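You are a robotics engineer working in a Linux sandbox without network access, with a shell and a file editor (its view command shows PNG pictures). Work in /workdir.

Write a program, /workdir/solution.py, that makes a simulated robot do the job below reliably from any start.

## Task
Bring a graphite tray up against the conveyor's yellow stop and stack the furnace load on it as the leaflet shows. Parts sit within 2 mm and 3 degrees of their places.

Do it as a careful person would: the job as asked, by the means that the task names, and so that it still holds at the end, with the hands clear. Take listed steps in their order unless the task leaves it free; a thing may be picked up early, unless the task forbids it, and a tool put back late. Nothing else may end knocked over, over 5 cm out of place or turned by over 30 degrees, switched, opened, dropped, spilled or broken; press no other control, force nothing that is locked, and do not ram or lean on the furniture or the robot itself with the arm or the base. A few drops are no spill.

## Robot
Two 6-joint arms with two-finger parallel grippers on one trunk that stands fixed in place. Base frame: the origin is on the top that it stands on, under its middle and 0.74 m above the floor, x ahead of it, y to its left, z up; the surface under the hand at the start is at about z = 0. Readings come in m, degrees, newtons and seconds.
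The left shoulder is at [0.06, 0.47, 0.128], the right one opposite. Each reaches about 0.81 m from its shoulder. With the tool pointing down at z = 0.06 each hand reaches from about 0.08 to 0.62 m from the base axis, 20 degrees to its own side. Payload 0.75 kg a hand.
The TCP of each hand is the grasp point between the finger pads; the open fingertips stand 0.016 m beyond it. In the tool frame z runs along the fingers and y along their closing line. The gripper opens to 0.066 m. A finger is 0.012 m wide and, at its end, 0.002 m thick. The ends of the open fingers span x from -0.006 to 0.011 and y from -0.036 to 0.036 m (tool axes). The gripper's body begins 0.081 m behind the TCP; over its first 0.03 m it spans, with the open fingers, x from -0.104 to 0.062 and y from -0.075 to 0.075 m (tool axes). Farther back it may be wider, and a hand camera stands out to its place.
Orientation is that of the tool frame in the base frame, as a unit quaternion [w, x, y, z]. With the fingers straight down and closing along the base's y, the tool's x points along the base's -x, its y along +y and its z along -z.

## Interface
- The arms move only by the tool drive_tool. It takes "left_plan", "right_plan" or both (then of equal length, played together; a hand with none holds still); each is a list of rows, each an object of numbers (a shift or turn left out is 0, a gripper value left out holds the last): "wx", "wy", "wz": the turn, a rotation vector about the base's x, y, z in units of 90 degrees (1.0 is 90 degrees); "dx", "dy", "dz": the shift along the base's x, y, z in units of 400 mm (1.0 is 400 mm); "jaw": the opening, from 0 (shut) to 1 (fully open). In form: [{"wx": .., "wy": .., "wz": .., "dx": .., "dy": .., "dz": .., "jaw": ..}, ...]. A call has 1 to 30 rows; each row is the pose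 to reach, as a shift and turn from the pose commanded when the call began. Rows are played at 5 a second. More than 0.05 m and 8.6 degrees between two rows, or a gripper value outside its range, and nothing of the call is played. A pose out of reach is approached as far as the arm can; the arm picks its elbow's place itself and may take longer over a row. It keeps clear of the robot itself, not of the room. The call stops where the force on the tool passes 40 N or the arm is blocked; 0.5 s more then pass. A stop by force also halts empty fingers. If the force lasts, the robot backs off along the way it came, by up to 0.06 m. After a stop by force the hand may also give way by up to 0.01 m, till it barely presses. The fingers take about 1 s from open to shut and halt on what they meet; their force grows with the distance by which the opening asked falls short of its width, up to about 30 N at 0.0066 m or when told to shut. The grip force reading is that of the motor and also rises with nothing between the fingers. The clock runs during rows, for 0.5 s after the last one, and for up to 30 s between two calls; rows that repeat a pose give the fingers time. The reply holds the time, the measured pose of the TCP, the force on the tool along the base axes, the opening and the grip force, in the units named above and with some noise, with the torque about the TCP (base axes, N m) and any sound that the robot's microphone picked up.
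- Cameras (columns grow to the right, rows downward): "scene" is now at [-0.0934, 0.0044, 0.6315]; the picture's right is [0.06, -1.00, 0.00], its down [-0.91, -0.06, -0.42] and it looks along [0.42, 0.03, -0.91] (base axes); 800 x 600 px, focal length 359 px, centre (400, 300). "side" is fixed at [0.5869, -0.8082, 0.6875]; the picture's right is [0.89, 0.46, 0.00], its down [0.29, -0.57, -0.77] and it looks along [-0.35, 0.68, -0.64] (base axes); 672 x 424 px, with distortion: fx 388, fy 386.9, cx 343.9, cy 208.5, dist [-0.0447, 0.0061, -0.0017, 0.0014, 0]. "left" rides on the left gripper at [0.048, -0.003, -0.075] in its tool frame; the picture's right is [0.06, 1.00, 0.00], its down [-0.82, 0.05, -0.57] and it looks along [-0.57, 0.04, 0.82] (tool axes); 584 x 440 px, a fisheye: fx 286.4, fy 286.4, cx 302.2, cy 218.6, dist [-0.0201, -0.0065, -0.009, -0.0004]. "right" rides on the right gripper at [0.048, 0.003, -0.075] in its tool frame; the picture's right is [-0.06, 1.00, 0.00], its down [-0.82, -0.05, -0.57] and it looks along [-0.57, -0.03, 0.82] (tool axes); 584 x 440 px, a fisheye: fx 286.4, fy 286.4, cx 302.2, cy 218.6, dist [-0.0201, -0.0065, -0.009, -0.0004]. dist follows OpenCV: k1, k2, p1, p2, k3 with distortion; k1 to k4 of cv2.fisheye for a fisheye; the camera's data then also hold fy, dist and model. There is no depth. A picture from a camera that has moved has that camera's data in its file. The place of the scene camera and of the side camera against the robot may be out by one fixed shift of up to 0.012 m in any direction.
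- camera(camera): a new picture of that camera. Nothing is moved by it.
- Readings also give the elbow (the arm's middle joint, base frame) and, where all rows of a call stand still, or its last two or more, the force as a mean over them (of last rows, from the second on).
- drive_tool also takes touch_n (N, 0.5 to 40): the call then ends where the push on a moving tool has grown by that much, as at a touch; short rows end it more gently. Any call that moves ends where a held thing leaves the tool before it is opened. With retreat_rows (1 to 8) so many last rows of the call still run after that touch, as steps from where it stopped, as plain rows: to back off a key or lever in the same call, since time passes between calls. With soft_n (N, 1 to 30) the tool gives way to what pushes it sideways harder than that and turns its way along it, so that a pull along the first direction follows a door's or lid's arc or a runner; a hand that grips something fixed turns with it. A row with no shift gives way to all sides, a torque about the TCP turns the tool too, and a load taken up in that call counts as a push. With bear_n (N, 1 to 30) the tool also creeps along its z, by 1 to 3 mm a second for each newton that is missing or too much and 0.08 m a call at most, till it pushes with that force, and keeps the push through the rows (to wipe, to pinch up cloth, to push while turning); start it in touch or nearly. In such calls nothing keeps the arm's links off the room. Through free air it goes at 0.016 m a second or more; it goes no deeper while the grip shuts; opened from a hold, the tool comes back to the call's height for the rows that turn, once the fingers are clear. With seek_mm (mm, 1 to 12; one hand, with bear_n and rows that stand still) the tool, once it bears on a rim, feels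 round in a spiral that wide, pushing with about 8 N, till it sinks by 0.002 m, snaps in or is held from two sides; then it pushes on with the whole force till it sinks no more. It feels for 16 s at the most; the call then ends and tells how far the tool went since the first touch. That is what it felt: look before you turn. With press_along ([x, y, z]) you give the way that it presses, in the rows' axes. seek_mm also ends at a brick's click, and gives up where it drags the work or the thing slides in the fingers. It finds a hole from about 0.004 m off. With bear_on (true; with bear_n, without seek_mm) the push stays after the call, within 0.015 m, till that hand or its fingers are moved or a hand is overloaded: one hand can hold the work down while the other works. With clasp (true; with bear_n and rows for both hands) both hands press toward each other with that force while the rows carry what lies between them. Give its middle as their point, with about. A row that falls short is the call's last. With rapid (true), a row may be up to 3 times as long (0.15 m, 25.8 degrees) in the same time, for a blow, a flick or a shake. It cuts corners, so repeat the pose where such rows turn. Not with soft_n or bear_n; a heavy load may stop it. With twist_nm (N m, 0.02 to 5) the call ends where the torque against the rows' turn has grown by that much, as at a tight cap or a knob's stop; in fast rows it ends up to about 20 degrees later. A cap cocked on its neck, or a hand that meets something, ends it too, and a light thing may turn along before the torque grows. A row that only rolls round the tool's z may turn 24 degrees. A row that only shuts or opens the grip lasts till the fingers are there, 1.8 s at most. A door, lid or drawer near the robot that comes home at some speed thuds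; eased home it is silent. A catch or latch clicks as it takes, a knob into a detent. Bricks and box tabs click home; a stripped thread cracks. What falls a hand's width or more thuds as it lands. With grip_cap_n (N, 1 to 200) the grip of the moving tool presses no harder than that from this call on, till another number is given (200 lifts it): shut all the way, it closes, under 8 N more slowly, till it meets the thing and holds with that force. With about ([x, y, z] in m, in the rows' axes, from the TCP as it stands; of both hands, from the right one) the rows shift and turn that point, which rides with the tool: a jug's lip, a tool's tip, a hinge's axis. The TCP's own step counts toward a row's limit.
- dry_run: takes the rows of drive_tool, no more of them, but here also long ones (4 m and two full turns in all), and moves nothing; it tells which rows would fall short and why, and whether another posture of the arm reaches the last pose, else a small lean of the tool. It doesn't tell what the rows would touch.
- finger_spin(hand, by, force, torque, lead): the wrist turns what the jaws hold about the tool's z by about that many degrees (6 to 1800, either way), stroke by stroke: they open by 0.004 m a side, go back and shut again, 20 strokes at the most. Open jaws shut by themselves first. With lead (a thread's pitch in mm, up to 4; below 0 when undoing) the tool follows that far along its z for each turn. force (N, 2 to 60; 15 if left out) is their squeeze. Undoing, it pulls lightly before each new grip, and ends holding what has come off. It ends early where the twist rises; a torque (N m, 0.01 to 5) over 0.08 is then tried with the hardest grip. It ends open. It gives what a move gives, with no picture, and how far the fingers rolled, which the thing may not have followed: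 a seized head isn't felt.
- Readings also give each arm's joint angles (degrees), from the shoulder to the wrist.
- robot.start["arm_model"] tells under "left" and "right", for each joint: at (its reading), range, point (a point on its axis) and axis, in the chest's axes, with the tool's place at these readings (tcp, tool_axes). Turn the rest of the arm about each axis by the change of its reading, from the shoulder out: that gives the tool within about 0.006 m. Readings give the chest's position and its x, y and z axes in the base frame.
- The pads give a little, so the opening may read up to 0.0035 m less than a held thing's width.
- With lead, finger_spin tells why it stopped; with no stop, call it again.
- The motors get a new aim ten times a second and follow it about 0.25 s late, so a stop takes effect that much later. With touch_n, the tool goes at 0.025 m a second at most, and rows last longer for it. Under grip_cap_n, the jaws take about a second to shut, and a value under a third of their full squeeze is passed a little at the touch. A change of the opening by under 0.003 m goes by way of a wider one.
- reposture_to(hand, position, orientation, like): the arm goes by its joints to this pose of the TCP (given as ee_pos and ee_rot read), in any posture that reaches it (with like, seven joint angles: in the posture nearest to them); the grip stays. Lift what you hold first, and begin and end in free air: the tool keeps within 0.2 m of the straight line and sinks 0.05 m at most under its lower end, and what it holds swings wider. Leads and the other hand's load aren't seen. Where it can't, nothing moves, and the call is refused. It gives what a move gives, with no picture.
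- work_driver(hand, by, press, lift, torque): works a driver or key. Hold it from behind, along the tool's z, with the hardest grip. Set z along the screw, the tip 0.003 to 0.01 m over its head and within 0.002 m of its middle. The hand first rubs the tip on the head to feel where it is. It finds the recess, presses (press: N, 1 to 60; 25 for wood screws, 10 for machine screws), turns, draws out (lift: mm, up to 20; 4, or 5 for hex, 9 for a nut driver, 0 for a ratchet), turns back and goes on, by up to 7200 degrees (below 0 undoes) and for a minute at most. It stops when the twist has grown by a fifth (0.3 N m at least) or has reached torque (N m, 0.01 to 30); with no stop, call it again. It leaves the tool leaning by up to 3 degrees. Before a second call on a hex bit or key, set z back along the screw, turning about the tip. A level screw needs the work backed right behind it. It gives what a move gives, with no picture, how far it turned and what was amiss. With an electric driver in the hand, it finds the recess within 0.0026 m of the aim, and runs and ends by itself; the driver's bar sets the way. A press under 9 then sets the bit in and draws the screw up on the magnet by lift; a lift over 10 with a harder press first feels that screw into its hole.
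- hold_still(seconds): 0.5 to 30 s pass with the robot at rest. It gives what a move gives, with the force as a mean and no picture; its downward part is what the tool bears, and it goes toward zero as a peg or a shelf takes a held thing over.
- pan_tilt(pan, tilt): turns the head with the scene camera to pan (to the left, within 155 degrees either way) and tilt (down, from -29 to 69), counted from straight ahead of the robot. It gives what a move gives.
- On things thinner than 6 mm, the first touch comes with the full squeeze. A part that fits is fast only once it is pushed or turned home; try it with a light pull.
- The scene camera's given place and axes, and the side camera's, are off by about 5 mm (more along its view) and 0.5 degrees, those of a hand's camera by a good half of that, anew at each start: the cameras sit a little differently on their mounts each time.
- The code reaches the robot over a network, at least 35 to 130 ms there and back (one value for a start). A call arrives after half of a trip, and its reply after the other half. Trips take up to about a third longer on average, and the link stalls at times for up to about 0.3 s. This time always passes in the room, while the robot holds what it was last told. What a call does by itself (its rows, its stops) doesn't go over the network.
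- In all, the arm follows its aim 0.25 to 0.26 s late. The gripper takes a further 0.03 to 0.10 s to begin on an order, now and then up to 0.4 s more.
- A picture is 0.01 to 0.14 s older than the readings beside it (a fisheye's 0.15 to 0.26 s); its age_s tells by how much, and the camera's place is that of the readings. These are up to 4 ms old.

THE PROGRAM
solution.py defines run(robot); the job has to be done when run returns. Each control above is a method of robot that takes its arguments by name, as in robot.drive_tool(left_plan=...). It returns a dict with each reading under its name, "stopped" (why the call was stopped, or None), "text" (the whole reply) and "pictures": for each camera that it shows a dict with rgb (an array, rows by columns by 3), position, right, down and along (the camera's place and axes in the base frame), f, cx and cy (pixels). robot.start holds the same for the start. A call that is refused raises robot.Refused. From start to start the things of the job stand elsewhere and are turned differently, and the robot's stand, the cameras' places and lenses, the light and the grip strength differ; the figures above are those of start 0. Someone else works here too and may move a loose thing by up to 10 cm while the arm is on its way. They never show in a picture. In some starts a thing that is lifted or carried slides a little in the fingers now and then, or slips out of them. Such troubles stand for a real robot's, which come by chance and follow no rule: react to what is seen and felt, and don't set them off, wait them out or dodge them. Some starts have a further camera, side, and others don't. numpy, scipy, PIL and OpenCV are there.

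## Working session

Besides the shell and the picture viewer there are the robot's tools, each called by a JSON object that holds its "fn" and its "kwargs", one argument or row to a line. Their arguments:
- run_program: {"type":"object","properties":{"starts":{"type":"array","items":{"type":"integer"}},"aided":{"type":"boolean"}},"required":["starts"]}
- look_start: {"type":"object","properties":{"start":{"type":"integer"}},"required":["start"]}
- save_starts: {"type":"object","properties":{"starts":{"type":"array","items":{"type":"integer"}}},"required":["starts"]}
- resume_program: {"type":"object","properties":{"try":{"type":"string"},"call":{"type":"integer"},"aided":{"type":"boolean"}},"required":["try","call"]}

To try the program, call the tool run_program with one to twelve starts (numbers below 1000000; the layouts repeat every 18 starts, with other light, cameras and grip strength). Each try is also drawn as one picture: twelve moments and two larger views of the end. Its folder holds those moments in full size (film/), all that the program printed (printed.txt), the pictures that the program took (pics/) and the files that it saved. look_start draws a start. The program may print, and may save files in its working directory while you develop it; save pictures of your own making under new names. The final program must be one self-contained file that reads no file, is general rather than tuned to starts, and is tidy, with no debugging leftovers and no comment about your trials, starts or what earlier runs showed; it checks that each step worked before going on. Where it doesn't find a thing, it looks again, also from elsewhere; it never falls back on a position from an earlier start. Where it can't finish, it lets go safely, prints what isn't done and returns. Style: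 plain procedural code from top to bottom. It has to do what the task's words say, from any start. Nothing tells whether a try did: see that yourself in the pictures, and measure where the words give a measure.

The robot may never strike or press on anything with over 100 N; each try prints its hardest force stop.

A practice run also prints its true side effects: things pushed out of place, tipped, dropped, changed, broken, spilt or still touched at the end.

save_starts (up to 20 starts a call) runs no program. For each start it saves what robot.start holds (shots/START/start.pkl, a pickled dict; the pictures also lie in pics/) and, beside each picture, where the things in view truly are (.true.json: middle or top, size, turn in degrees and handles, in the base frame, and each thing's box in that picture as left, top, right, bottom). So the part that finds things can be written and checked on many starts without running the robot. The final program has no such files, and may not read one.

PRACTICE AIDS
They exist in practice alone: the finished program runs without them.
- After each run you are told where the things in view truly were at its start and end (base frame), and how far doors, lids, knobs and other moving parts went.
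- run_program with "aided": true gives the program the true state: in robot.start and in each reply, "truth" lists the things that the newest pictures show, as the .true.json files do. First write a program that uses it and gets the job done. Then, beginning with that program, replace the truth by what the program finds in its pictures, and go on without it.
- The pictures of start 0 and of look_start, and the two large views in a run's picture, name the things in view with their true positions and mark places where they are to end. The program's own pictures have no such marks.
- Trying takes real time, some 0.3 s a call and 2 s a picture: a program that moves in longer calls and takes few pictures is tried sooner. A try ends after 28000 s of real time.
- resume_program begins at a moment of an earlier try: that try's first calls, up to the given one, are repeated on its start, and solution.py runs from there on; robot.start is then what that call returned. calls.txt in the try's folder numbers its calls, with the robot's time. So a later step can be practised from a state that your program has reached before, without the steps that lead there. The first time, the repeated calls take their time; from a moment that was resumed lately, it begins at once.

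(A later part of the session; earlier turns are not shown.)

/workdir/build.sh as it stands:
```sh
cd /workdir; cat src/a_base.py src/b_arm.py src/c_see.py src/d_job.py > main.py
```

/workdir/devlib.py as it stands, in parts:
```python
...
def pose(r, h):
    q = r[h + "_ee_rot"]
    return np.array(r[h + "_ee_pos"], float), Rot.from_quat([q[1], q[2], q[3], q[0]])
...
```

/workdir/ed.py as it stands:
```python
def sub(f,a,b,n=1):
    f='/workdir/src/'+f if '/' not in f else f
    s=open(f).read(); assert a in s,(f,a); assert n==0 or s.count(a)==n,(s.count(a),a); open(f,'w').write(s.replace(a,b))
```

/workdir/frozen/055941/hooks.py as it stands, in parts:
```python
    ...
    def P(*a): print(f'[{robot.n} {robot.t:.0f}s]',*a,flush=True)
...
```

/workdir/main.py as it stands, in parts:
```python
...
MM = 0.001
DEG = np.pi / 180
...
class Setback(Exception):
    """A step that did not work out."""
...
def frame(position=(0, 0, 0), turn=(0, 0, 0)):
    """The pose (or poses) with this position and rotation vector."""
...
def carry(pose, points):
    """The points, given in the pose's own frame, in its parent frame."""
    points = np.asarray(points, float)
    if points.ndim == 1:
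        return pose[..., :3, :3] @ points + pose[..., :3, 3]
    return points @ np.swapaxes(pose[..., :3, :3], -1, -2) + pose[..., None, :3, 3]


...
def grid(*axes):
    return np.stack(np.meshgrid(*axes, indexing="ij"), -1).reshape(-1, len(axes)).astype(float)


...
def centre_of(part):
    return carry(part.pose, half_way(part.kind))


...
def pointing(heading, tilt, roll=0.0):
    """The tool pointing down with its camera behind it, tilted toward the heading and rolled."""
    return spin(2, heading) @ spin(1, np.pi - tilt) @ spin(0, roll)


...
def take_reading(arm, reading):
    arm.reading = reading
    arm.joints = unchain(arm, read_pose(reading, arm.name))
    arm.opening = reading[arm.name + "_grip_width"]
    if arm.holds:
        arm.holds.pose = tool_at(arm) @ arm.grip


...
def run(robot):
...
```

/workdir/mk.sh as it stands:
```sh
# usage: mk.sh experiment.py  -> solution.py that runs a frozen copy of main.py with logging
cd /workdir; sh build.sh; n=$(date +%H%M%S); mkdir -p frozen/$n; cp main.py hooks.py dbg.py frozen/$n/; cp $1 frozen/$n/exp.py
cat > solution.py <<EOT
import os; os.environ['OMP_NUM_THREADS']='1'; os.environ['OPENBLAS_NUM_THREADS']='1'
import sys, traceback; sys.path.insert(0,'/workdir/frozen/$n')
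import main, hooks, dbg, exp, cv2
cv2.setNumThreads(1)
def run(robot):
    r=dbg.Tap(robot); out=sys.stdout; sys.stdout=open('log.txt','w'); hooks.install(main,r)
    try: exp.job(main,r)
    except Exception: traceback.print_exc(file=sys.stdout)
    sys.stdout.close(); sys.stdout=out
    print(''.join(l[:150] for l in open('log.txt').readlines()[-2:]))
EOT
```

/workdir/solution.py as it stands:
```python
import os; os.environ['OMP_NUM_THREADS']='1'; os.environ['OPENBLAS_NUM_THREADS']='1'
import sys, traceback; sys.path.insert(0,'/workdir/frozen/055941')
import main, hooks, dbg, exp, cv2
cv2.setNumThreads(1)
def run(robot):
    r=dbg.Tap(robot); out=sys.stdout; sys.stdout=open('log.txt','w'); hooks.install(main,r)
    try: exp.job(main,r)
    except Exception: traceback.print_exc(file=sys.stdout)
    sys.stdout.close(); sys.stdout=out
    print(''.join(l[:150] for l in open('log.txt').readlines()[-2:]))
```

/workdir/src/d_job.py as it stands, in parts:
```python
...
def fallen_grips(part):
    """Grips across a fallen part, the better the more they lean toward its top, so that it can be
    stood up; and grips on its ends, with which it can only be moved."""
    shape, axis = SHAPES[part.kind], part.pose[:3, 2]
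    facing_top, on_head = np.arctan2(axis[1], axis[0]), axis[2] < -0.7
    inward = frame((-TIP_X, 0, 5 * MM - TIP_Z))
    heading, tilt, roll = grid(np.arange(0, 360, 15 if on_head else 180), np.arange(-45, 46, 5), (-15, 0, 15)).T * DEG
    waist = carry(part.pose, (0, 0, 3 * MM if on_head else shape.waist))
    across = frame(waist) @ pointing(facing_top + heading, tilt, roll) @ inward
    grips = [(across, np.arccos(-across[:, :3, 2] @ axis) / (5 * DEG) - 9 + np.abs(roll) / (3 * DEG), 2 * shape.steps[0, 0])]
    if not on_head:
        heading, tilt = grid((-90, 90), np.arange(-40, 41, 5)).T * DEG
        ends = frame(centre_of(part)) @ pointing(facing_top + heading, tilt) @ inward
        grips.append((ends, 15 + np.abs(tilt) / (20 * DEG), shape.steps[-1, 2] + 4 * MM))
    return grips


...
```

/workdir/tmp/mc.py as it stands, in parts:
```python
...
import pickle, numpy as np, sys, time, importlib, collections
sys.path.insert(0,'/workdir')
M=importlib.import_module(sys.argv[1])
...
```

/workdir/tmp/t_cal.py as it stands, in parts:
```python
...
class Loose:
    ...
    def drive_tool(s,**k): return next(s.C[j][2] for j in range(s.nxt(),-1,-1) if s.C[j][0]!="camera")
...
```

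```bash
cd /workdir; cat > tmp/e14.py <<'E'
import sys; sys.path.insert(0,'/workdir')
from ed import sub
sub('d_job.py','''    heading, tilt, roll = grid(np.arange(0, 360, 15 if on_head else 180), np.arange(-45, 46, 5), (-15, 0, 15)).T * DEG
    waist = carry(part.pose, (0, 0, 3 * MM if on_head else shape.waist))
    across = frame(waist) @ pointing(facing_top + heading, tilt, roll) @ inward
    grips = [(across, np.arccos(-across[:, :3, 2] @ axis) / (5 * DEG) - 9 + np.abs(roll) / (3 * DEG), 2 * shape.steps[0, 0])]
    if not on_head:
        heading, tilt = grid((-90, 90), np.arange(-40, 41, 5)).T * DEG
        ends = frame(centre_of(part)) @ pointing(facing_top + heading, tilt) @ inward
        grips.append((ends, 15 + np.abs(tilt) / (20 * DEG), shape.steps[-1, 2] + 4 * MM))
    return grips
''','''    headings = np.arange(0, 360, 15) if on_head else (-20, -10, 0, 10, 20, 160, 170, 180, 190, 200)
    heading, tilt, roll = grid(headings, np.arange(-45, 46, 5), np.arange(-30, 31, 10)).T * DEG
    waist = carry(part.pose, (0, 0, 3 * MM if on_head else shape.waist))
    across = frame(waist) @ pointing(facing_top + heading, tilt, roll) @ inward
    costs = np.arccos(np.clip(-across[:, :3, 2] @ axis, -1, 1)) / (5 * DEG) - 9 + np.abs(roll) / (3 * DEG)
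    if on_head:
        return [(across, costs, shape.width + 10 * MM)]
    askew = np.abs(np.sin(heading)) / 0.03
    ends = frame(centre_of(part)) @ pointing(facing_top + heading + 90 * DEG, tilt, roll) @ inward
    return [(across, costs + askew, 2 * shape.steps[0, 0]), (across, costs + askew + 4, shape.width),
            (ends, 15 + np.abs(tilt) / (20 * DEG) + np.abs(roll) / (3 * DEG) + askew, shape.steps[-1, 2] + 4 * MM)]
''')
E
python3 tmp/e14.py; sh build.sh; python3 tmp/mc.py main 500 0 -v | cut -c1-120
```

```text
time per 0.6727646889686585
('bush', 0) 46 no grip 0 near 30 no grip near 0
('bush', 106) 197 no grip 4 near 111 no grip near 4
('bush', 180) 40 no grip 0 near 20 no grip near 0
('post', 0) 45 no grip 0 near 28 no grip near 0
('post', 90) 84 no grip 0 near 54 no grip near 0
('ring', 0) 43 no grip 0 near 29 no grip near 0
('ring', 90) 45 no grip 0 near 33 no grip near 0
bush 106 [427.   5.] h 134 dy 0.0 (488, 203, 9.5) True gap 6
bush 106 [436. -39.] h 47 dy 0.05 (458, 129, 4) False gap 12
bush 106 [423. -56.] h 131 dy -0.05 (451, 209, -2) False gap 3
bush 106 [438. -40.] h 139 dy 0.0 (458, 129, 4) True gap 11
```

```bash
cd /workdir; for f in exp2.py exp3.py exp4.py; do echo "== $f"; cat $f | cut -c1-200 | head -40; done; for r in 004 005 006 007 008 009 010; do echo $r $(ls -d runs/${r}_* | wc -l) $(grep -l "ODD post" runs/${r}_*/log.txt 2>/dev/null | wc -l); done; grep -l "ODD post" runs/*/log.txt
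```

```text
== exp2.py
import numpy as np
def job(M,robot):
    w=M.new_world(robot)
    M.get_bearings(w)
    M.seek_parts(w,w.conveyor[:3,3]+(0,-.1,0),lambda:len(w.parts)>=16)
    lower,upper=sorted(w.trays,key=lambda t:t.pose[1,3])
    M.bring_to_stop(w,w.arms[0],lower)
    for kind in ('ring','post'):
        for place in M.places_on(lower,kind):
            for _ in range(4):
                if place.part: break
                try: M.fill(w,place)
                except M.Setback as e:
                    M.P('SETBACK',e)
                    for arm in w.arms:
                        if arm.holds: M.P(arm.reading['text'][-400:]); return
                        if M.tool_at(arm)[2,3]<0.06: M.withdraw(w,arm)
    for arm in w.arms: M.park(w,arm)
    M.P('DONE')
== exp3.py
import numpy as np
def job(M,robot):
    w=M.new_world(robot)
    M.get_bearings(w)
    M.seek_parts(w,w.conveyor[:3,3]+(0,-.1,0),lambda:len(w.parts)>=16)
    lower,upper=sorted(w.trays,key=lambda t:t.pose[1,3])
    try: M.make_room(w)
    except M.Setback as e: M.P('SETBACK',e)
    M.bring_to_stop(w,lower)
    for tray,kind in ((lower,'ring'),(lower,'post'),(upper,'bush')):
        if kind=='bush': M.stack_tray(w,upper,lower)
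        for place in M.places_on(tray,kind):
            for _ in range(4):
                if place.part: break
                try: M.fill(w,place)
                except M.Setback as e:
                    M.P('SETBACK',e)
                    for arm in w.arms:
                        if arm.holds:
                            if arm.opening>0.01: return
                            w.parts=[p for p in w.parts if p is not arm.holds]; M.let_go(w,arm,0.066); M.photo(w,arm)
                        if M.tool_at(arm)[2,3]<0.06: M.withdraw(w,arm)
                    if not M.seek_parts(w,w.conveyor[:3,3]+(0,-.1,0),lambda:any(p.kind==kind and not p.place for p in w.parts)): return
    for arm in w.arms: M.park(w,arm)
    M.P('DONE')
== exp4.py
import numpy as np
def job(M,robot):
    w=M.new_world(robot); rng=np.random.default_rng(int(robot.start['left_ee_pos'][1]*1e4)%1000)
    try:
        M.attempt(w,M.get_bearings); M.attempt(w,M.survey); M.attempt(w,M.bring_to_stop)
        def drop(w,kind,share):
            parts=[p for p in M.loose_parts(w) if p.kind==kind and not M.fallen(p)]
            _,arm,part=M.best_grip(w,parts)
            M.pick(w,arm,part)
            a=M.tool_at(arm); b=M.carry(w.lower.pose,(rng.uniform(-.05,.05),rng.uniform(-.1,.05),0))
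            p=a[:3,3]+(b-a[:3,3])*share; p[2]=.13 if share>.6 else .1
            M.go(w,arm,M.joints_for(arm,M.frame(p)@M.pointing(M.heading_to(arm,p),rng.uniform(-25,15)*M.DEG)))
            M.P('DROP',kind,p); M.forget(w,part); M.let_go(w,arm); robot.hold_still(seconds=1.5)
            M.seek_parts(w,lambda:len(w.parts)>=16,.2)
        def tidy(w):
            for _ in range(5):
                odd=[p for p in M.loose_parts(w) if M.fallen(p) or M.centre_of(p)[2]>.046]
                if not odd: return
                if not M.move_aside(w,odd): M.P('NO GRIP',*map(M.desc,odd)); return
        for kind,share in (('post',.2),('bush',.3),('bush',1),('post',1),('ring',1),('bush',.75),('post',.7),('bush',.1)):
            M.attempt(w,drop,kind,share); M.attempt(w,tidy)
            if w.setbacks>8: break
    finally: M.clear_hands(w)
    M.P('DONE')
004 3 0
005 3 0
006 0 0
007 4 0
008 4 0
009 4 0
010 4 0
runs/011_start1/log.txt
runs/011_start4/log.txt
runs/011_start5/log.txt
runs/013_start41/log.txtls: cannot access 'runs/006_*': No such file or directory
```

```bash
cd /workdir; cat > exp7.py <<'E'
"""Full job with deliberate drops (practice only)."""
import numpy as np, sys
def job(M,robot):
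    M.MOST_SETBACKS=16
    rng=np.random.default_rng(int(abs(robot.start['left_ee_pos'][1]*1e4+robot.start['right_ee_pos'][1]*1e5+robot.start['left_ft_force'][0]*100)))
    oc=M.command; left={'ring':1,'post':2,'bush':2}; chosen={}
    def command(w,arm,poses,opening=None):
        t=arm.holds
        if t is not None and t.kind in left and left[t.kind] and len(poses)>8:
            names=[sys._getframe(k).f_code.co_name for k in range(1,6)]
            if ('carry_over' in names and rng.random()<0.3) or ('withdraw' in names and rng.random()<0.1):
                k=int(len(poses)*min(1,rng.uniform(0.1,1.15))) if 'carry_over' in names else len(poses)
                oc(w,arm,poses[:max(1,k)],opening); left[t.kind]-=1
                M.P('DROP',t.kind,(t.pose[:3,3]*1e3).round())
                robot.drive_tool(**{arm.name+'_plan':[{'jaw':(arm.opening+0.012)/0.066}]*3})
                M.take_reading(arm,robot.drive_tool(**{arm.name+'_plan':[{'jaw':0}]}))
                raise M.Setback('dropped on purpose')
        return oc(w,arm,poses,opening)
    M.command=command
    M.run(robot)
E
sh mk.sh exp7.py
```

```text
(no output)
```

{"fn": "run_program", "kwargs": {
  "starts": [74,75,76,78,79,80],
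  "aided": true
}}

```text
start 74: the program ran to its end; ended at 1204 s after 575 calls; force stops 0; side effects: none; picture: runs/026_start74/film.png
truly, at the start (base frame, m): pocketed graphite tray middle [0.3, 0.115, 0.06], turned -89.0 degrees; pocketed graphite tray middle [0.3, 0.398, 0.06], turned -91.0 degrees; thick iron ring middle [0.164, -0.165, 0.007], turned -174.0 degrees; flanged iron bush middle [0.571, -0.225, 0.011], turned -143.0 degrees; thick iron ring middle [0.127, -0.242, 0.007], turned -179.0 degrees; flanged iron bush middle [0.292, -0.408, 0.011], turned 163.0 degrees; thick iron ring middle [0.26, -0.287, 0.007], turned -168.0 degrees; flanged iron bush middle [0.521, -0.304, 0.011], turned 30.0 degrees; thick iron ring middle [0.387, -0.189, 0.007], turned -68.0 degrees; flanged iron bush middle [0.349, -0.49, 0.011], turned -112.0 degrees; thick iron ring middle [0.295, -0.159, 0.007], turned -37.0 degrees; flanged iron bush middle [0.548, -0.125, 0.011], turned -28.0 degrees; thick iron ring middle [0.466, -0.341, 0.007], turned 75.0 degrees; flanged iron bush middle [0.094, -0.145, 0.011], turned 109.0 degrees; ceramic post middle [0.245, -0.129, 0.02], turned -69.0 degrees; ceramic post middle [0.392, -0.138, 0.02], turned 55.0 degrees
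truly, at the end (base frame, m): pocketed graphite tray middle [0.299, 0.029, 0.06], turned -90.0 degrees; pocketed graphite tray middle [0.3, 0.029, 0.098], turned -90.0 degrees; thick iron ring middle [0.251, 0.087, 0.057], turned 178.0 degrees; flanged iron bush middle [0.347, 0.029, 0.099], turned -97.0 degrees; thick iron ring middle [0.348, -0.029, 0.057], turned 157.0 degrees; flanged iron bush middle [0.347, -0.029, 0.099], turned -163.0 degrees; thick iron ring middle [0.251, 0.028, 0.057], turned -146.0 degrees; flanged iron bush middle [0.253, 0.087, 0.099], turned 78.0 degrees; thick iron ring middle [0.347, 0.03, 0.057], turned -60.0 degrees; flanged iron bush middle [0.251, 0.029, 0.099], turned -49.0 degrees; thick iron ring middle [0.251, -0.028, 0.057], turned -67.0 degrees; flanged iron bush middle [0.251, -0.03, 0.099], turned 67.0 degrees; thick iron ring middle [0.348, 0.088, 0.057], turned 120.0 degrees; flanged iron bush middle [0.347, 0.086, 0.099], turned 127.0 degrees; ceramic post middle [0.233, -0.074, 0.07], turned -91.0 degrees; ceramic post middle [0.233, 0.134, 0.07], turned 47.0 degrees
[575 1204s] travel right [ 340.  -470.1  220. ] q [ -0. -94.  96.   1.  90.  -4.] miss [-0.14 -0.68  0.25 -0.17 -0.37  0.08]
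The load is stacked against the stop.

start 75: the program ran to its end; ended at 1315 s after 660 calls; force stops 0; side effects: none; picture: runs/026_start75/film.png
truly, at the start (base frame, m): pocketed graphite tray middle [0.3, 0.115, 0.06], turned -89.0 degrees; pocketed graphite tray middle [0.3, 0.398, 0.06], turned -91.0 degrees; thick iron ring middle [0.048, -0.081, 0.007], turned -107.0 degrees; flanged iron bush middle [0.169, 0.15, 0.011], turned 71.0 degrees; thick iron ring middle [0.177, -0.225, 0.007], turned -144.0 degrees; flanged iron bush middle [0.353, -0.226, 0.011], turned 31.0 degrees; thick iron ring middle [0.191, -0.392, 0.007], turned -3.0 degrees; flanged iron bush middle [0.61, -0.364, 0.011], turned -179.0 degrees; thick iron ring middle [0.241, -0.219, 0.007], turned -96.0 degrees; flanged iron bush middle [0.612, -0.294, 0.011], turned -81.0 degrees; thick iron ring middle [0.22, -0.157, 0.007], turned -163.0 degrees; flanged iron bush middle [0.55, -0.208, 0.011], turned -109.0 degrees; thick iron ring middle [0.265, -0.355, 0.007], turned -149.0 degrees; flanged iron bush middle [0.566, -0.153, 0.011], turned -66.0 degrees; ceramic post middle [0.372, -0.316, 0.02], turned -64.0 degrees; ceramic post middle [0.31, -0.147, 0.02], turned -92.0 degrees
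truly, at the end (base frame, m): pocketed graphite tray middle [0.301, 0.029, 0.06], turned -90.0 degrees; pocketed graphite tray middle [0.3, 0.03, 0.098], turned -90.0 degrees; thick iron ring middle [0.252, -0.03, 0.057], turned 81.0 degrees; flanged iron bush middle [0.348, 0.088, 0.099], turned 19.0 degrees; thick iron ring middle [0.349, 0.03, 0.057], turned -143.0 degrees; flanged iron bush middle [0.252, 0.029, 0.099], turned 62.0 degrees; thick iron ring middle [0.349, -0.029, 0.057], turned -71.0 degrees; flanged iron bush middle [0.348, 0.029, 0.099], turned -134.0 degrees; thick iron ring middle [0.253, 0.087, 0.057], turned -90.0 degrees; flanged iron bush middle [0.348, -0.029, 0.099], turned -22.0 degrees; thick iron ring middle [0.348, 0.088, 0.057], turned -157.0 degrees; flanged iron bush middle [0.251, 0.089, 0.099], turned -44.0 degrees; thick iron ring middle [0.253, 0.029, 0.057], turned -112.0 degrees; flanged iron bush middle [0.252, -0.028, 0.099], turned -30.0 degrees; ceramic post middle [0.366, 0.134, 0.07], turned 19.0 degrees; ceramic post middle [0.366, -0.074, 0.07], turned -122.0 degrees
[660 1315s] travel right [ 340. -470.  220.] q [ -1. -94.  96.   2.  88.   2.] miss [-0.22 -0.76  0.25 -0.07  0.09  0.03]
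The load is stacked against the stop.

start 76: the program ran to its end; ended at 1222 s after 577 calls; force stops 0; side effects: none; picture: runs/026_start76/film.png
truly, at the start (base frame, m): pocketed graphite tray middle [0.3, 0.165, 0.06], turned -89.0 degrees; pocketed graphite tray middle [0.3, 0.448, 0.06], turned -91.0 degrees; thick iron ring middle [0.226, -0.187, 0.007], turned 127.0 degrees; flanged iron bush middle [0.408, -0.176, 0.011], turned -10.0 degrees; thick iron ring middle [0.106, -0.076, 0.007], turned -85.0 degrees; flanged iron bush middle [0.429, -0.242, 0.011], turned 94.0 degrees; thick iron ring middle [0.109, -0.269, 0.007], turned 20.0 degrees; flanged iron bush middle [0.322, -0.391, 0.011], turned 65.0 degrees; thick iron ring middle [0.327, -0.088, 0.007], turned 112.0 degrees; flanged iron bush middle [0.484, -0.035, 0.011], turned 13.0 degrees; thick iron ring middle [0.347, -0.21, 0.007], turned -175.0 degrees; flanged iron bush middle [0.324, -0.445, 0.011], turned -178.0 degrees; thick iron ring middle [0.283, -0.158, 0.007], turned 35.0 degrees; flanged iron bush middle [0.479, -0.098, 0.011], turned -55.0 degrees; ceramic post middle [0.478, -0.409, 0.02], turned 112.0 degrees; ceramic post middle [0.164, 0.018, 0.02], turned -38.0 degrees
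truly, at the end (base frame, m): pocketed graphite tray middle [0.3, 0.08, 0.06], turned -90.0 degrees; pocketed graphite tray middle [0.3, 0.079, 0.098], turned -91.0 degrees; thick iron ring middle [0.348, 0.079, 0.057], turned 149.0 degrees; flanged iron bush middle [0.252, 0.021, 0.099], turned -42.0 degrees; thick iron ring middle [0.349, 0.137, 0.057], turned -69.0 degrees; flanged iron bush middle [0.348, 0.078, 0.099], turned 132.0 degrees; thick iron ring middle [0.251, 0.022, 0.057], turned 20.0 degrees; flanged iron bush middle [0.348, 0.02, 0.099], turned 108.0 degrees; thick iron ring middle [0.348, 0.021, 0.057], turned 81.0 degrees; flanged iron bush middle [0.253, 0.08, 0.099], turned 28.0 degrees; thick iron ring middle [0.252, 0.137, 0.057], turned -151.0 degrees; flanged iron bush middle [0.348, 0.138, 0.099], turned -76.0 degrees; thick iron ring middle [0.252, 0.08, 0.057], turned 51.0 degrees; flanged iron bush middle [0.253, 0.138, 0.099], turned -26.0 degrees; ceramic post middle [0.235, 0.184, 0.07], turned -151.0 degrees; ceramic post middle [0.367, 0.183, 0.07], turned -76.0 degrees
[577 1222s] travel right [ 340.1 -469.9  220. ] q [  1. -94.  97.  -2.  89.   7.] miss [-0.28 -0.55  0.28 -0.   -0.09 -0.21]
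The load is stacked against the stop.

start 78: the program ran to its end; ended at 1216 s after 574 calls; force stops 0; side effects: none; picture: runs/026_start78/film.png
truly, at the start (base frame, m): pocketed graphite tray middle [0.3, 0.165, 0.06], turned -89.0 degrees; pocketed graphite tray middle [0.3, 0.448, 0.06], turned -91.0 degrees; thick iron ring middle [0.164, -0.14, 0.007], turned 0.0 degrees; flanged iron bush middle [0.113, -0.024, 0.011], turned -4.0 degrees; thick iron ring middle [0.257, -0.268, 0.007], turned 164.0 degrees; flanged iron bush middle [0.361, -0.222, 0.011], turned 177.0 degrees; thick iron ring middle [0.115, -0.191, 0.007], turned -107.0 degrees; flanged iron bush middle [0.33, -0.275, 0.011], turned 175.0 degrees; thick iron ring middle [0.161, -0.063, 0.007], turned 177.0 degrees; flanged iron bush middle [0.045, -0.112, 0.011], turned -19.0 degrees; thick iron ring middle [0.329, -0.087, 0.007], turned -149.0 degrees; flanged iron bush middle [0.388, -0.128, 0.011], turned 84.0 degrees; thick iron ring middle [0.359, -0.398, 0.007], turned 113.0 degrees; flanged iron bush middle [0.495, -0.123, 0.011], turned 45.0 degrees; ceramic post middle [0.069, -0.204, 0.02], turned 75.0 degrees; ceramic post middle [0.046, -0.298, 0.02], turned -39.0 degrees
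truly, at the end (base frame, m): pocketed graphite tray middle [0.3, 0.079, 0.06], turned -90.0 degrees; pocketed graphite tray middle [0.3, 0.079, 0.098], turned -90.0 degrees; thick iron ring middle [0.252, 0.137, 0.057], turned 24.0 degrees; flanged iron bush middle [0.347, 0.138, 0.099], turned -25.0 degrees; thick iron ring middle [0.253, 0.079, 0.057], turned -173.0 degrees; flanged iron bush middle [0.347, 0.02, 0.099], turned -161.0 degrees; thick iron ring middle [0.347, 0.02, 0.057], turned -106.0 degrees; flanged iron bush middle [0.252, 0.08, 0.099], turned -148.0 degrees; thick iron ring middle [0.348, 0.137, 0.057], turned -99.0 degrees; flanged iron bush middle [0.251, 0.138, 0.099], turned -10.0 degrees; thick iron ring middle [0.252, 0.021, 0.057], turned -170.0 degrees; flanged iron bush middle [0.348, 0.078, 0.099], turned 96.0 degrees; thick iron ring middle [0.349, 0.08, 0.057], turned 165.0 degrees; flanged iron bush middle [0.251, 0.02, 0.099], turned 68.0 degrees; ceramic post middle [0.366, 0.184, 0.07], turned 121.0 degrees; ceramic post middle [0.234, -0.025, 0.07], turned -61.0 degrees
[574 1216s] travel right [ 340.1 -470.   220. ] q [ -0. -95.  97.  -1.  89.  -4.] miss [-0.18 -0.57 -0.15  0.21  0.2  -0.25]
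The load is stacked against the stop.

start 79: the program ran to its end; ended at 1115 s after 547 calls; force stops 0; side effects: none; picture: runs/026_start79/film.png
truly, at the start (base frame, m): pocketed graphite tray middle [0.3, 0.115, 0.06], turned -89.0 degrees; pocketed graphite tray middle [0.3, 0.398, 0.06], turned -91.0 degrees; thick iron ring middle [0.075, -0.187, 0.007], turned -10.0 degrees; flanged iron bush middle [0.577, -0.31, 0.011], turned 161.0 degrees; thick iron ring middle [0.151, -0.224, 0.007], turned 161.0 degrees; flanged iron bush middle [0.177, -0.157, 0.011], turned -132.0 degrees; thick iron ring middle [0.047, -0.323, 0.007], turned -81.0 degrees; flanged iron bush middle [0.489, -0.445, 0.011], turned -147.0 degrees; thick iron ring middle [0.213, -0.233, 0.007], turned 144.0 degrees; flanged iron bush middle [0.238, -0.328, 0.011], turned -125.0 degrees; thick iron ring middle [0.411, -0.261, 0.007], turned 172.0 degrees; flanged iron bush middle [0.529, -0.179, 0.011], turned 40.0 degrees; thick iron ring middle [0.157, -0.371, 0.007], turned 103.0 degrees; flanged iron bush middle [0.496, -0.337, 0.011], turned -114.0 degrees; ceramic post middle [0.532, -0.101, 0.02], turned 149.0 degrees; ceramic post middle [0.369, -0.146, 0.02], turned 104.0 degrees
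truly, at the end (base frame, m): pocketed graphite tray middle [0.3, 0.03, 0.06], turned -90.0 degrees; pocketed graphite tray middle [0.3, 0.028, 0.098], turned -90.0 degrees; thick iron ring middle [0.253, 0.089, 0.057], turned -25.0 degrees; flanged iron bush middle [0.251, 0.028, 0.099], turned -139.0 degrees; thick iron ring middle [0.348, -0.029, 0.057], turned 155.0 degrees; flanged iron bush middle [0.349, 0.087, 0.099], turned -141.0 degrees; thick iron ring middle [0.252, 0.029, 0.057], turned 143.0 degrees; flanged iron bush middle [0.347, -0.03, 0.099], turned -86.0 degrees; flanged iron bush middle [0.251, -0.03, 0.099], turned -104.0 degrees; thick iron ring middle [0.348, 0.089, 0.057], turned -159.0 degrees; flanged iron bush middle [0.253, 0.087, 0.099], turned 83.0 degrees; flanged iron bush middle [0.348, 0.029, 0.099], turned -70.0 degrees; ceramic post middle [0.235, 0.133, 0.07], turned 180.0 degrees; ceramic post middle [0.234, -0.075, 0.07], turned 82.0 degrees; ceramic post middle [0.366, 0.133, 0.07], turned -148.0 degrees; ceramic post middle [0.365, -0.075, 0.07], turned -63.0 degrees
[547 1115s] travel right [ 340.2 -469.9  220. ] q [  1. -94.  97.  -3.  87.   4.] miss [-0.39 -0.66  0.08  0.4  -0.07 -0.29]
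The load is stacked against the stop.

start 80: the program ran to its end; ended at 1170 s after 569 calls; force stops 0; side effects: none; picture: runs/026_start80/film.png
truly, at the start (base frame, m): pocketed graphite tray middle [0.3, 0.115, 0.06], turned -89.0 degrees; pocketed graphite tray middle [0.3, 0.398, 0.06], turned -91.0 degrees; thick iron ring middle [0.075, -0.13, 0.007], turned -125.0 degrees; flanged iron bush middle [0.567, -0.284, 0.011], turned 148.0 degrees; thick iron ring middle [0.159, -0.261, 0.007], turned 2.0 degrees; flanged iron bush middle [0.596, -0.219, 0.011], turned -123.0 degrees; thick iron ring middle [0.065, -0.256, 0.007], turned -102.0 degrees; flanged iron bush middle [0.468, -0.322, 0.011], turned 17.0 degrees; thick iron ring middle [0.279, -0.152, 0.007], turned 43.0 degrees; flanged iron bush middle [0.354, -0.172, 0.011], turned -53.0 degrees; thick iron ring middle [0.315, -0.255, 0.007], turned 65.0 degrees; flanged iron bush middle [0.231, -0.242, 0.011], turned 113.0 degrees; thick iron ring middle [0.315, -0.35, 0.007], turned 13.0 degrees; flanged iron bush middle [0.213, -0.431, 0.011], turned 96.0 degrees; ceramic post middle [0.186, -0.171, 0.02], turned -133.0 degrees; ceramic post middle [0.573, -0.165, 0.02], turned 59.0 degrees
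truly, at the end (base frame, m): pocketed graphite tray middle [0.301, 0.029, 0.06], turned -90.0 degrees; pocketed graphite tray middle [0.3, 0.029, 0.098], turned -90.0 degrees; thick iron ring middle [0.347, 0.088, 0.057], turned -102.0 degrees; flanged iron bush middle [0.253, 0.086, 0.099], turned -153.0 degrees; thick iron ring middle [0.348, -0.03, 0.057], turned 3.0 degrees; flanged iron bush middle [0.348, -0.029, 0.099], turned -101.0 degrees; thick iron ring middle [0.252, -0.029, 0.057], turned -125.0 degrees; flanged iron bush middle [0.348, 0.028, 0.099], turned 61.0 degrees; thick iron ring middle [0.253, 0.03, 0.057], turned 21.0 degrees; flanged iron bush middle [0.349, 0.086, 0.099], turned -40.0 degrees; thick iron ring middle [0.253, 0.087, 0.057], turned 82.0 degrees; flanged iron bush middle [0.253, 0.029, 0.099], turned 136.0 degrees; flanged iron bush middle [0.252, -0.029, 0.099], turned 124.0 degrees; ceramic post middle [0.235, -0.075, 0.07], turned 156.0 degrees; ceramic post middle [0.234, 0.133, 0.07], turned 104.0 degrees; ceramic post middle [0.366, -0.075, 0.07], turned -49.0 degrees
[569 1170s] travel right [ 340.1 -470.1  220. ] q [ -0. -94.  96.   0.  87.  -3.] miss [ 0.02 -0.62  0.04 -0.06  0.17  0.12]
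Not done: leaving the stack against the stop.
```

```bash
cd /workdir; ls; ls runs | tail -20; grep -c "" runs/026_start*/log.txt; grep "DROP\|Setback\|ODD\|ASIDE" runs/026_start*/log.txt | cut -c1-220
```

```text
__pycache__
build.sh
dbg.py
devlib.py
ed.py
exp1.py
exp2.py
exp3.py
exp4.py
exp5.py
exp6.py
exp7.py
expfull.py
frozen
geo.py
hooks.py
kin.py
main.py
mk.sh
mont.py
pics
replay.py
runs
shots
solution.py
src
start0
tmp
vis.py
021_start0
022_start1006
023_start1006
024_start58
024_start59
024_start70
025_start1006
025_start1008
025_start1009
025_start60
025_start65
025_start72
025_start73
025_start77
026_start74
026_start75
026_start76
026_start78
026_start79
026_start80
runs/026_start74/log.txt:603
runs/026_start75/log.txt:741
runs/026_start76/log.txt:631
runs/026_start78/log.txt:617
runs/026_start79/log.txt:583
runs/026_start80/log.txt:602
runs/026_start74/log.txt:[251 509s] ASIDE
runs/026_start74/log.txt:[427 892s] DROP bush [ 510. -310.   43.]
runs/026_start74/log.txt:Setback: dropped on purpose.
runs/026_start74/log.txt:[439 915s] DROP bush [ 492. -314.   44.]
runs/026_start74/log.txt:Setback: dropped on purpose.
runs/026_start75/log.txt:Setback: the ring is no longer where it was.
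runs/026_start75/log.txt:[123 255s] DROP ring [ 232. -235.   48.]
runs/026_start75/log.txt:Setback: dropped on purpose.
runs/026_start75/log.txt:[314 621s] ASIDE
runs/026_start75/log.txt:Setback: the tray cannot be made out.
runs/026_start75/log.txt:[487 975s] ASIDE
runs/026_start76/log.txt:[264 542s] ASIDE
runs/026_start76/log.txt:[317 655s] DROP post [ 289. -310.   51.]
runs/026_start76/log.txt:Setback: dropped on purpose.
runs/026_start76/log.txt:[398 831s] DROP bush [ 418. -182.   44.]
runs/026_start76/log.txt:Setback: dropped on purpose.
runs/026_start76/log.txt:Setback: the bush has been moved.
runs/026_start76/log.txt:[425 891s] ASIDE
runs/026_start76/log.txt:Setback: the bush is no longer where it was.
runs/026_start78/log.txt:[309 648s] ASIDE
runs/026_start79/log.txt:Setback: the ring has been moved.
runs/026_start79/log.txt:Setback: the ring is no longer where it was.
runs/026_start79/log.txt:[263 539s] ASIDE
runs/026_start80/log.txt:[134 291s] DROP ring [ 305. -354.   50.]
runs/026_start80/log.txt:Setback: dropped on purpose.
runs/026_start80/log.txt:[245 501s] DROP post [ 184. -172.   50.]
runs/026_start80/log.txt:Setback: dropped on purpose.
runs/026_start80/log.txt:[249 506s] parts 16 bbbbbbpppp ODD post(212,-194,10 lean 90 to -41) ([214, -195, 10], 90, -131.0)
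runs/026_start80/log.txt:[251 514s] parts 16 bbbbbbpppp ODD post(212,-194,10 lean 90 to -41) ([214, -195, 10], 90, -131.0)
runs/026_start80/log.txt:[268 549s] ASIDE
runs/026_start80/log.txt:[271 562s] parts 16 bbbbbbpppp ODD post(212,-194,10 lean 90 to -41) ([214, -195, 10], 90, -131.0)
runs/026_start80/log.txt:[294 611s] parts 16 bbbbbbppp ODD post(212,-194,10 lean 90 to -41) ([214, -195, 10], 90, -131.0)
runs/026_start80/log.txt:[317 660s] parts 16 bbbbbbpp ODD post(212,-194,10 lean 90 to -41) ([214, -195, 10], 90, -131.0)
runs/026_start80/log.txt:[340 703s] parts 16 bbbbbbp ODD post(211,-195,11 lean 91 to -41) ([214, -195, 10], 90, -131.0)
runs/026_start80/log.txt:[357 744s] ASIDE
runs/026_start80/log.txt:[449 932s] DROP bush [ 548. -290.   43.]
runs/026_start80/log.txt:Setback: dropped on purpose.
```

```bash
cd /workdir; tail -30 runs/026_start80/log.txt | cut -c1-300; cat exp7.py
```

```text
[550 1133s] photo right True off [-0.6 -0.7  1.5] [0.92 0.   0.82] [109   0 192] {1: (([  1.02, 122.47,  91.35]), ([ 0.04,  0.08, -0.23]))}
[550 1133s] inhand True [ 0.87 -0.43 26.91] [6.03 1.16] grasp [ 1.1   0.   26.85]
[552 1139s] settle 2 miss [-0.19  0.23 -0.02] bias [ 0.06 -0.99 -0.57 -0.01  0.27  0.04]
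[553 1141s] LOWERED bush [-0.51 -0.65 -0.73] lean [0.31 0.31] tool 7 F [-2.9, -4.6, 3.9]
[554 1141s] photo right True off [-0.3 -0.6  0.7] [0.83 0.   0.8 ] [ 88   0 175] {1: (([  0.83, 122.51,  91.44]), ([ 0.03,  0.12, -0.22]))}
[554 1141s] inhand True [ 0.8  -0.26 25.26] [8.61 0.92] grasp [ 0.8  -0.26 24.36]
[558 1146s] photo right True off [-0.5 -0.5  0.9] [0.89 0.68 0.82] [130  77 278] {1: (([  0.62, 122.44,  91.4 ]), ([ 0.04,  0.12, -0.27]))}
[558 1146s]   sight bush [-48. -58.] pic 558 sight 0.94 match 0.89 lean 0.5  ([252, -29, 99], 0, 124.0)
[558 1146s] INSPECT
[559 1149s] travel right [323.51  46.45 167.  ] q [ 63. -41.  35.  -0.  80.  -2.] miss [ 0.05  0.16 -0.23 -0.11 -0.02 -0.11]
[560 1149s] photo right True off [-0.2 -0.6  0.3] [0.83 0.8  0.87] [ 95  77 272] {1: (([  0.12, 122.06,  91.34]), ([ 0.05,  0.09, -0.33]))}
[560 1149s]   sight bush [48. 58.] pic 560 sight 1.00 match 0.78 lean 2.4 T ([349, 86, 99], 0, -40.0)
[560 1149s]   sight bush [-48.  58.] pic 560 sight 1.00 match 0.87 lean 2.1 T ([253, 86, 99], 0, -153.0)
[560 1149s]   sight bush [48.  0.] pic 560 sight 1.00 match 0.83 lean 1.5  ([348, 28, 99], 0, 61.0)
[561 1151s] travel right [325.45  -2.95 172.38] q [ 61. -46.  41.  -0.  86.  -2.] miss [ 0.01  0.44  0.06 -0.06  0.06  0.06]
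[562 1151s] photo right True off [-0.5 -0.3  0.8] [0.84 0.81 0.86] [152  77 311] {1: (([ -0.14, 122.09,  91.36]), ([ 0.  ,  0.1 , -0.17]))}
[562 1151s]   sight bush [48.  0.] pic 562 sight 1.00 match 0.81 lean 2.6 T ([348, 28, 99], 0, 61.0)
[562 1151s]   sight bush [-48.   0.] pic 562 sight 1.00 match 0.87 lean 0.7 T ([253, 29, 99], 0, 136.0)
[562 1151s]   sight bush [ 48. -58.] pic 562 sight 1.00 match 0.82 lean 0.3  ([348, -29, 99], 0, -101.0)
[563 1154s] travel right [323.37 -59.64 172.34] q [ 58. -58.  61.  -0.  79.  -2.] miss [ 0.01  0.4  -0.07  0.03  0.02 -0.19]
[564 1154s] photo right True off [-0.6 -0.3  0.7] [0.87 0.76 0.88] [183  77 270] {1: (([ -0.87, 122.21,  91.5 ]), ([-0.04,  0.09, -0.09]))}
[564 1154s]   sight bush [ 48. -58.] pic 564 sight 1.00 match 0.83 lean 2.2 T ([348, -29, 99], 0, -101.0)
[564 1154s]   sight bush [-48. -58.] pic 564 sight 1.00 match 0.86 lean 1.4 T ([252, -29, 99], 0, 124.0)
[564 1154s] INSPECTED [True, True, True, True, True, True]
[566 1162s] travel right [ 297.47 -158.81  155.  ] q [ 37. -86. 110.  47.  46.  97.] miss [-0.07 -0.23 -0.39 -0.25  0.42  0.09]
[567 1162s] photo right True off [0.3 2.5 1.1] [0.91 0.8  0.91] [170  77 283] {1: (([  0.65, 121.81,  93.1 ]), ([ 0.64, -0.36, -0.52]))}
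[567 1162s] SIGHT [ 0.65 -0.69  3.1 ] [ 0.64 -0.36 -0.52] tool [338.91 470.38 221.82] F [4.7, 0.1, 2.2] ([300, 29, 98], 0, -90.0)
[568 1164s] travel left [340.1 469.9 220. ] q [  0. -94.  96.  -1.  88.   0.] miss [ 0.06 -0.16  0.41 -0.01 -0.17 -0.11]
[569 1170s] travel right [ 340.1 -470.1  220. ] q [ -0. -94.  96.   0.  87.  -3.] miss [ 0.02 -0.62  0.04 -0.06  0.17  0.12]
Not done: leaving the stack against the stop.
"""Full job with deliberate drops (practice only)."""
import numpy as np, sys
def job(M,robot):
    M.MOST_SETBACKS=16
    rng=np.random.default_rng(int(abs(robot.start['left_ee_pos'][1]*1e4+robot.start['right_ee_pos'][1]*1e5+robot.start['left_ft_force'][0]*100)))
    oc=M.command; left={'ring':1,'post':2,'bush':2}; chosen={}
    def command(w,arm,poses,opening=None):
        t=arm.holds
        if t is not None and t.kind in left and left[t.kind] and len(poses)>8:
            names=[sys._getframe(k).f_code.co_name for k in range(1,6)]
            if ('carry_over' in names and rng.random()<0.3) or ('withdraw' in names and rng.random()<0.1):
                k=int(len(poses)*min(1,rng.uniform(0.1,1.15))) if 'carry_over' in names else len(poses)
                oc(w,arm,poses[:max(1,k)],opening); left[t.kind]-=1
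                M.P('DROP',t.kind,(t.pose[:3,3]*1e3).round())
                robot.drive_tool(**{arm.name+'_plan':[{'jaw':(arm.opening+0.012)/0.066}]*3})
                M.take_reading(arm,robot.drive_tool(**{arm.name+'_plan':[{'jaw':0}]}))
                raise M.Setback('dropped on purpose')
        return oc(w,arm,poses,opening)
    M.command=command
    M.run(robot)
```

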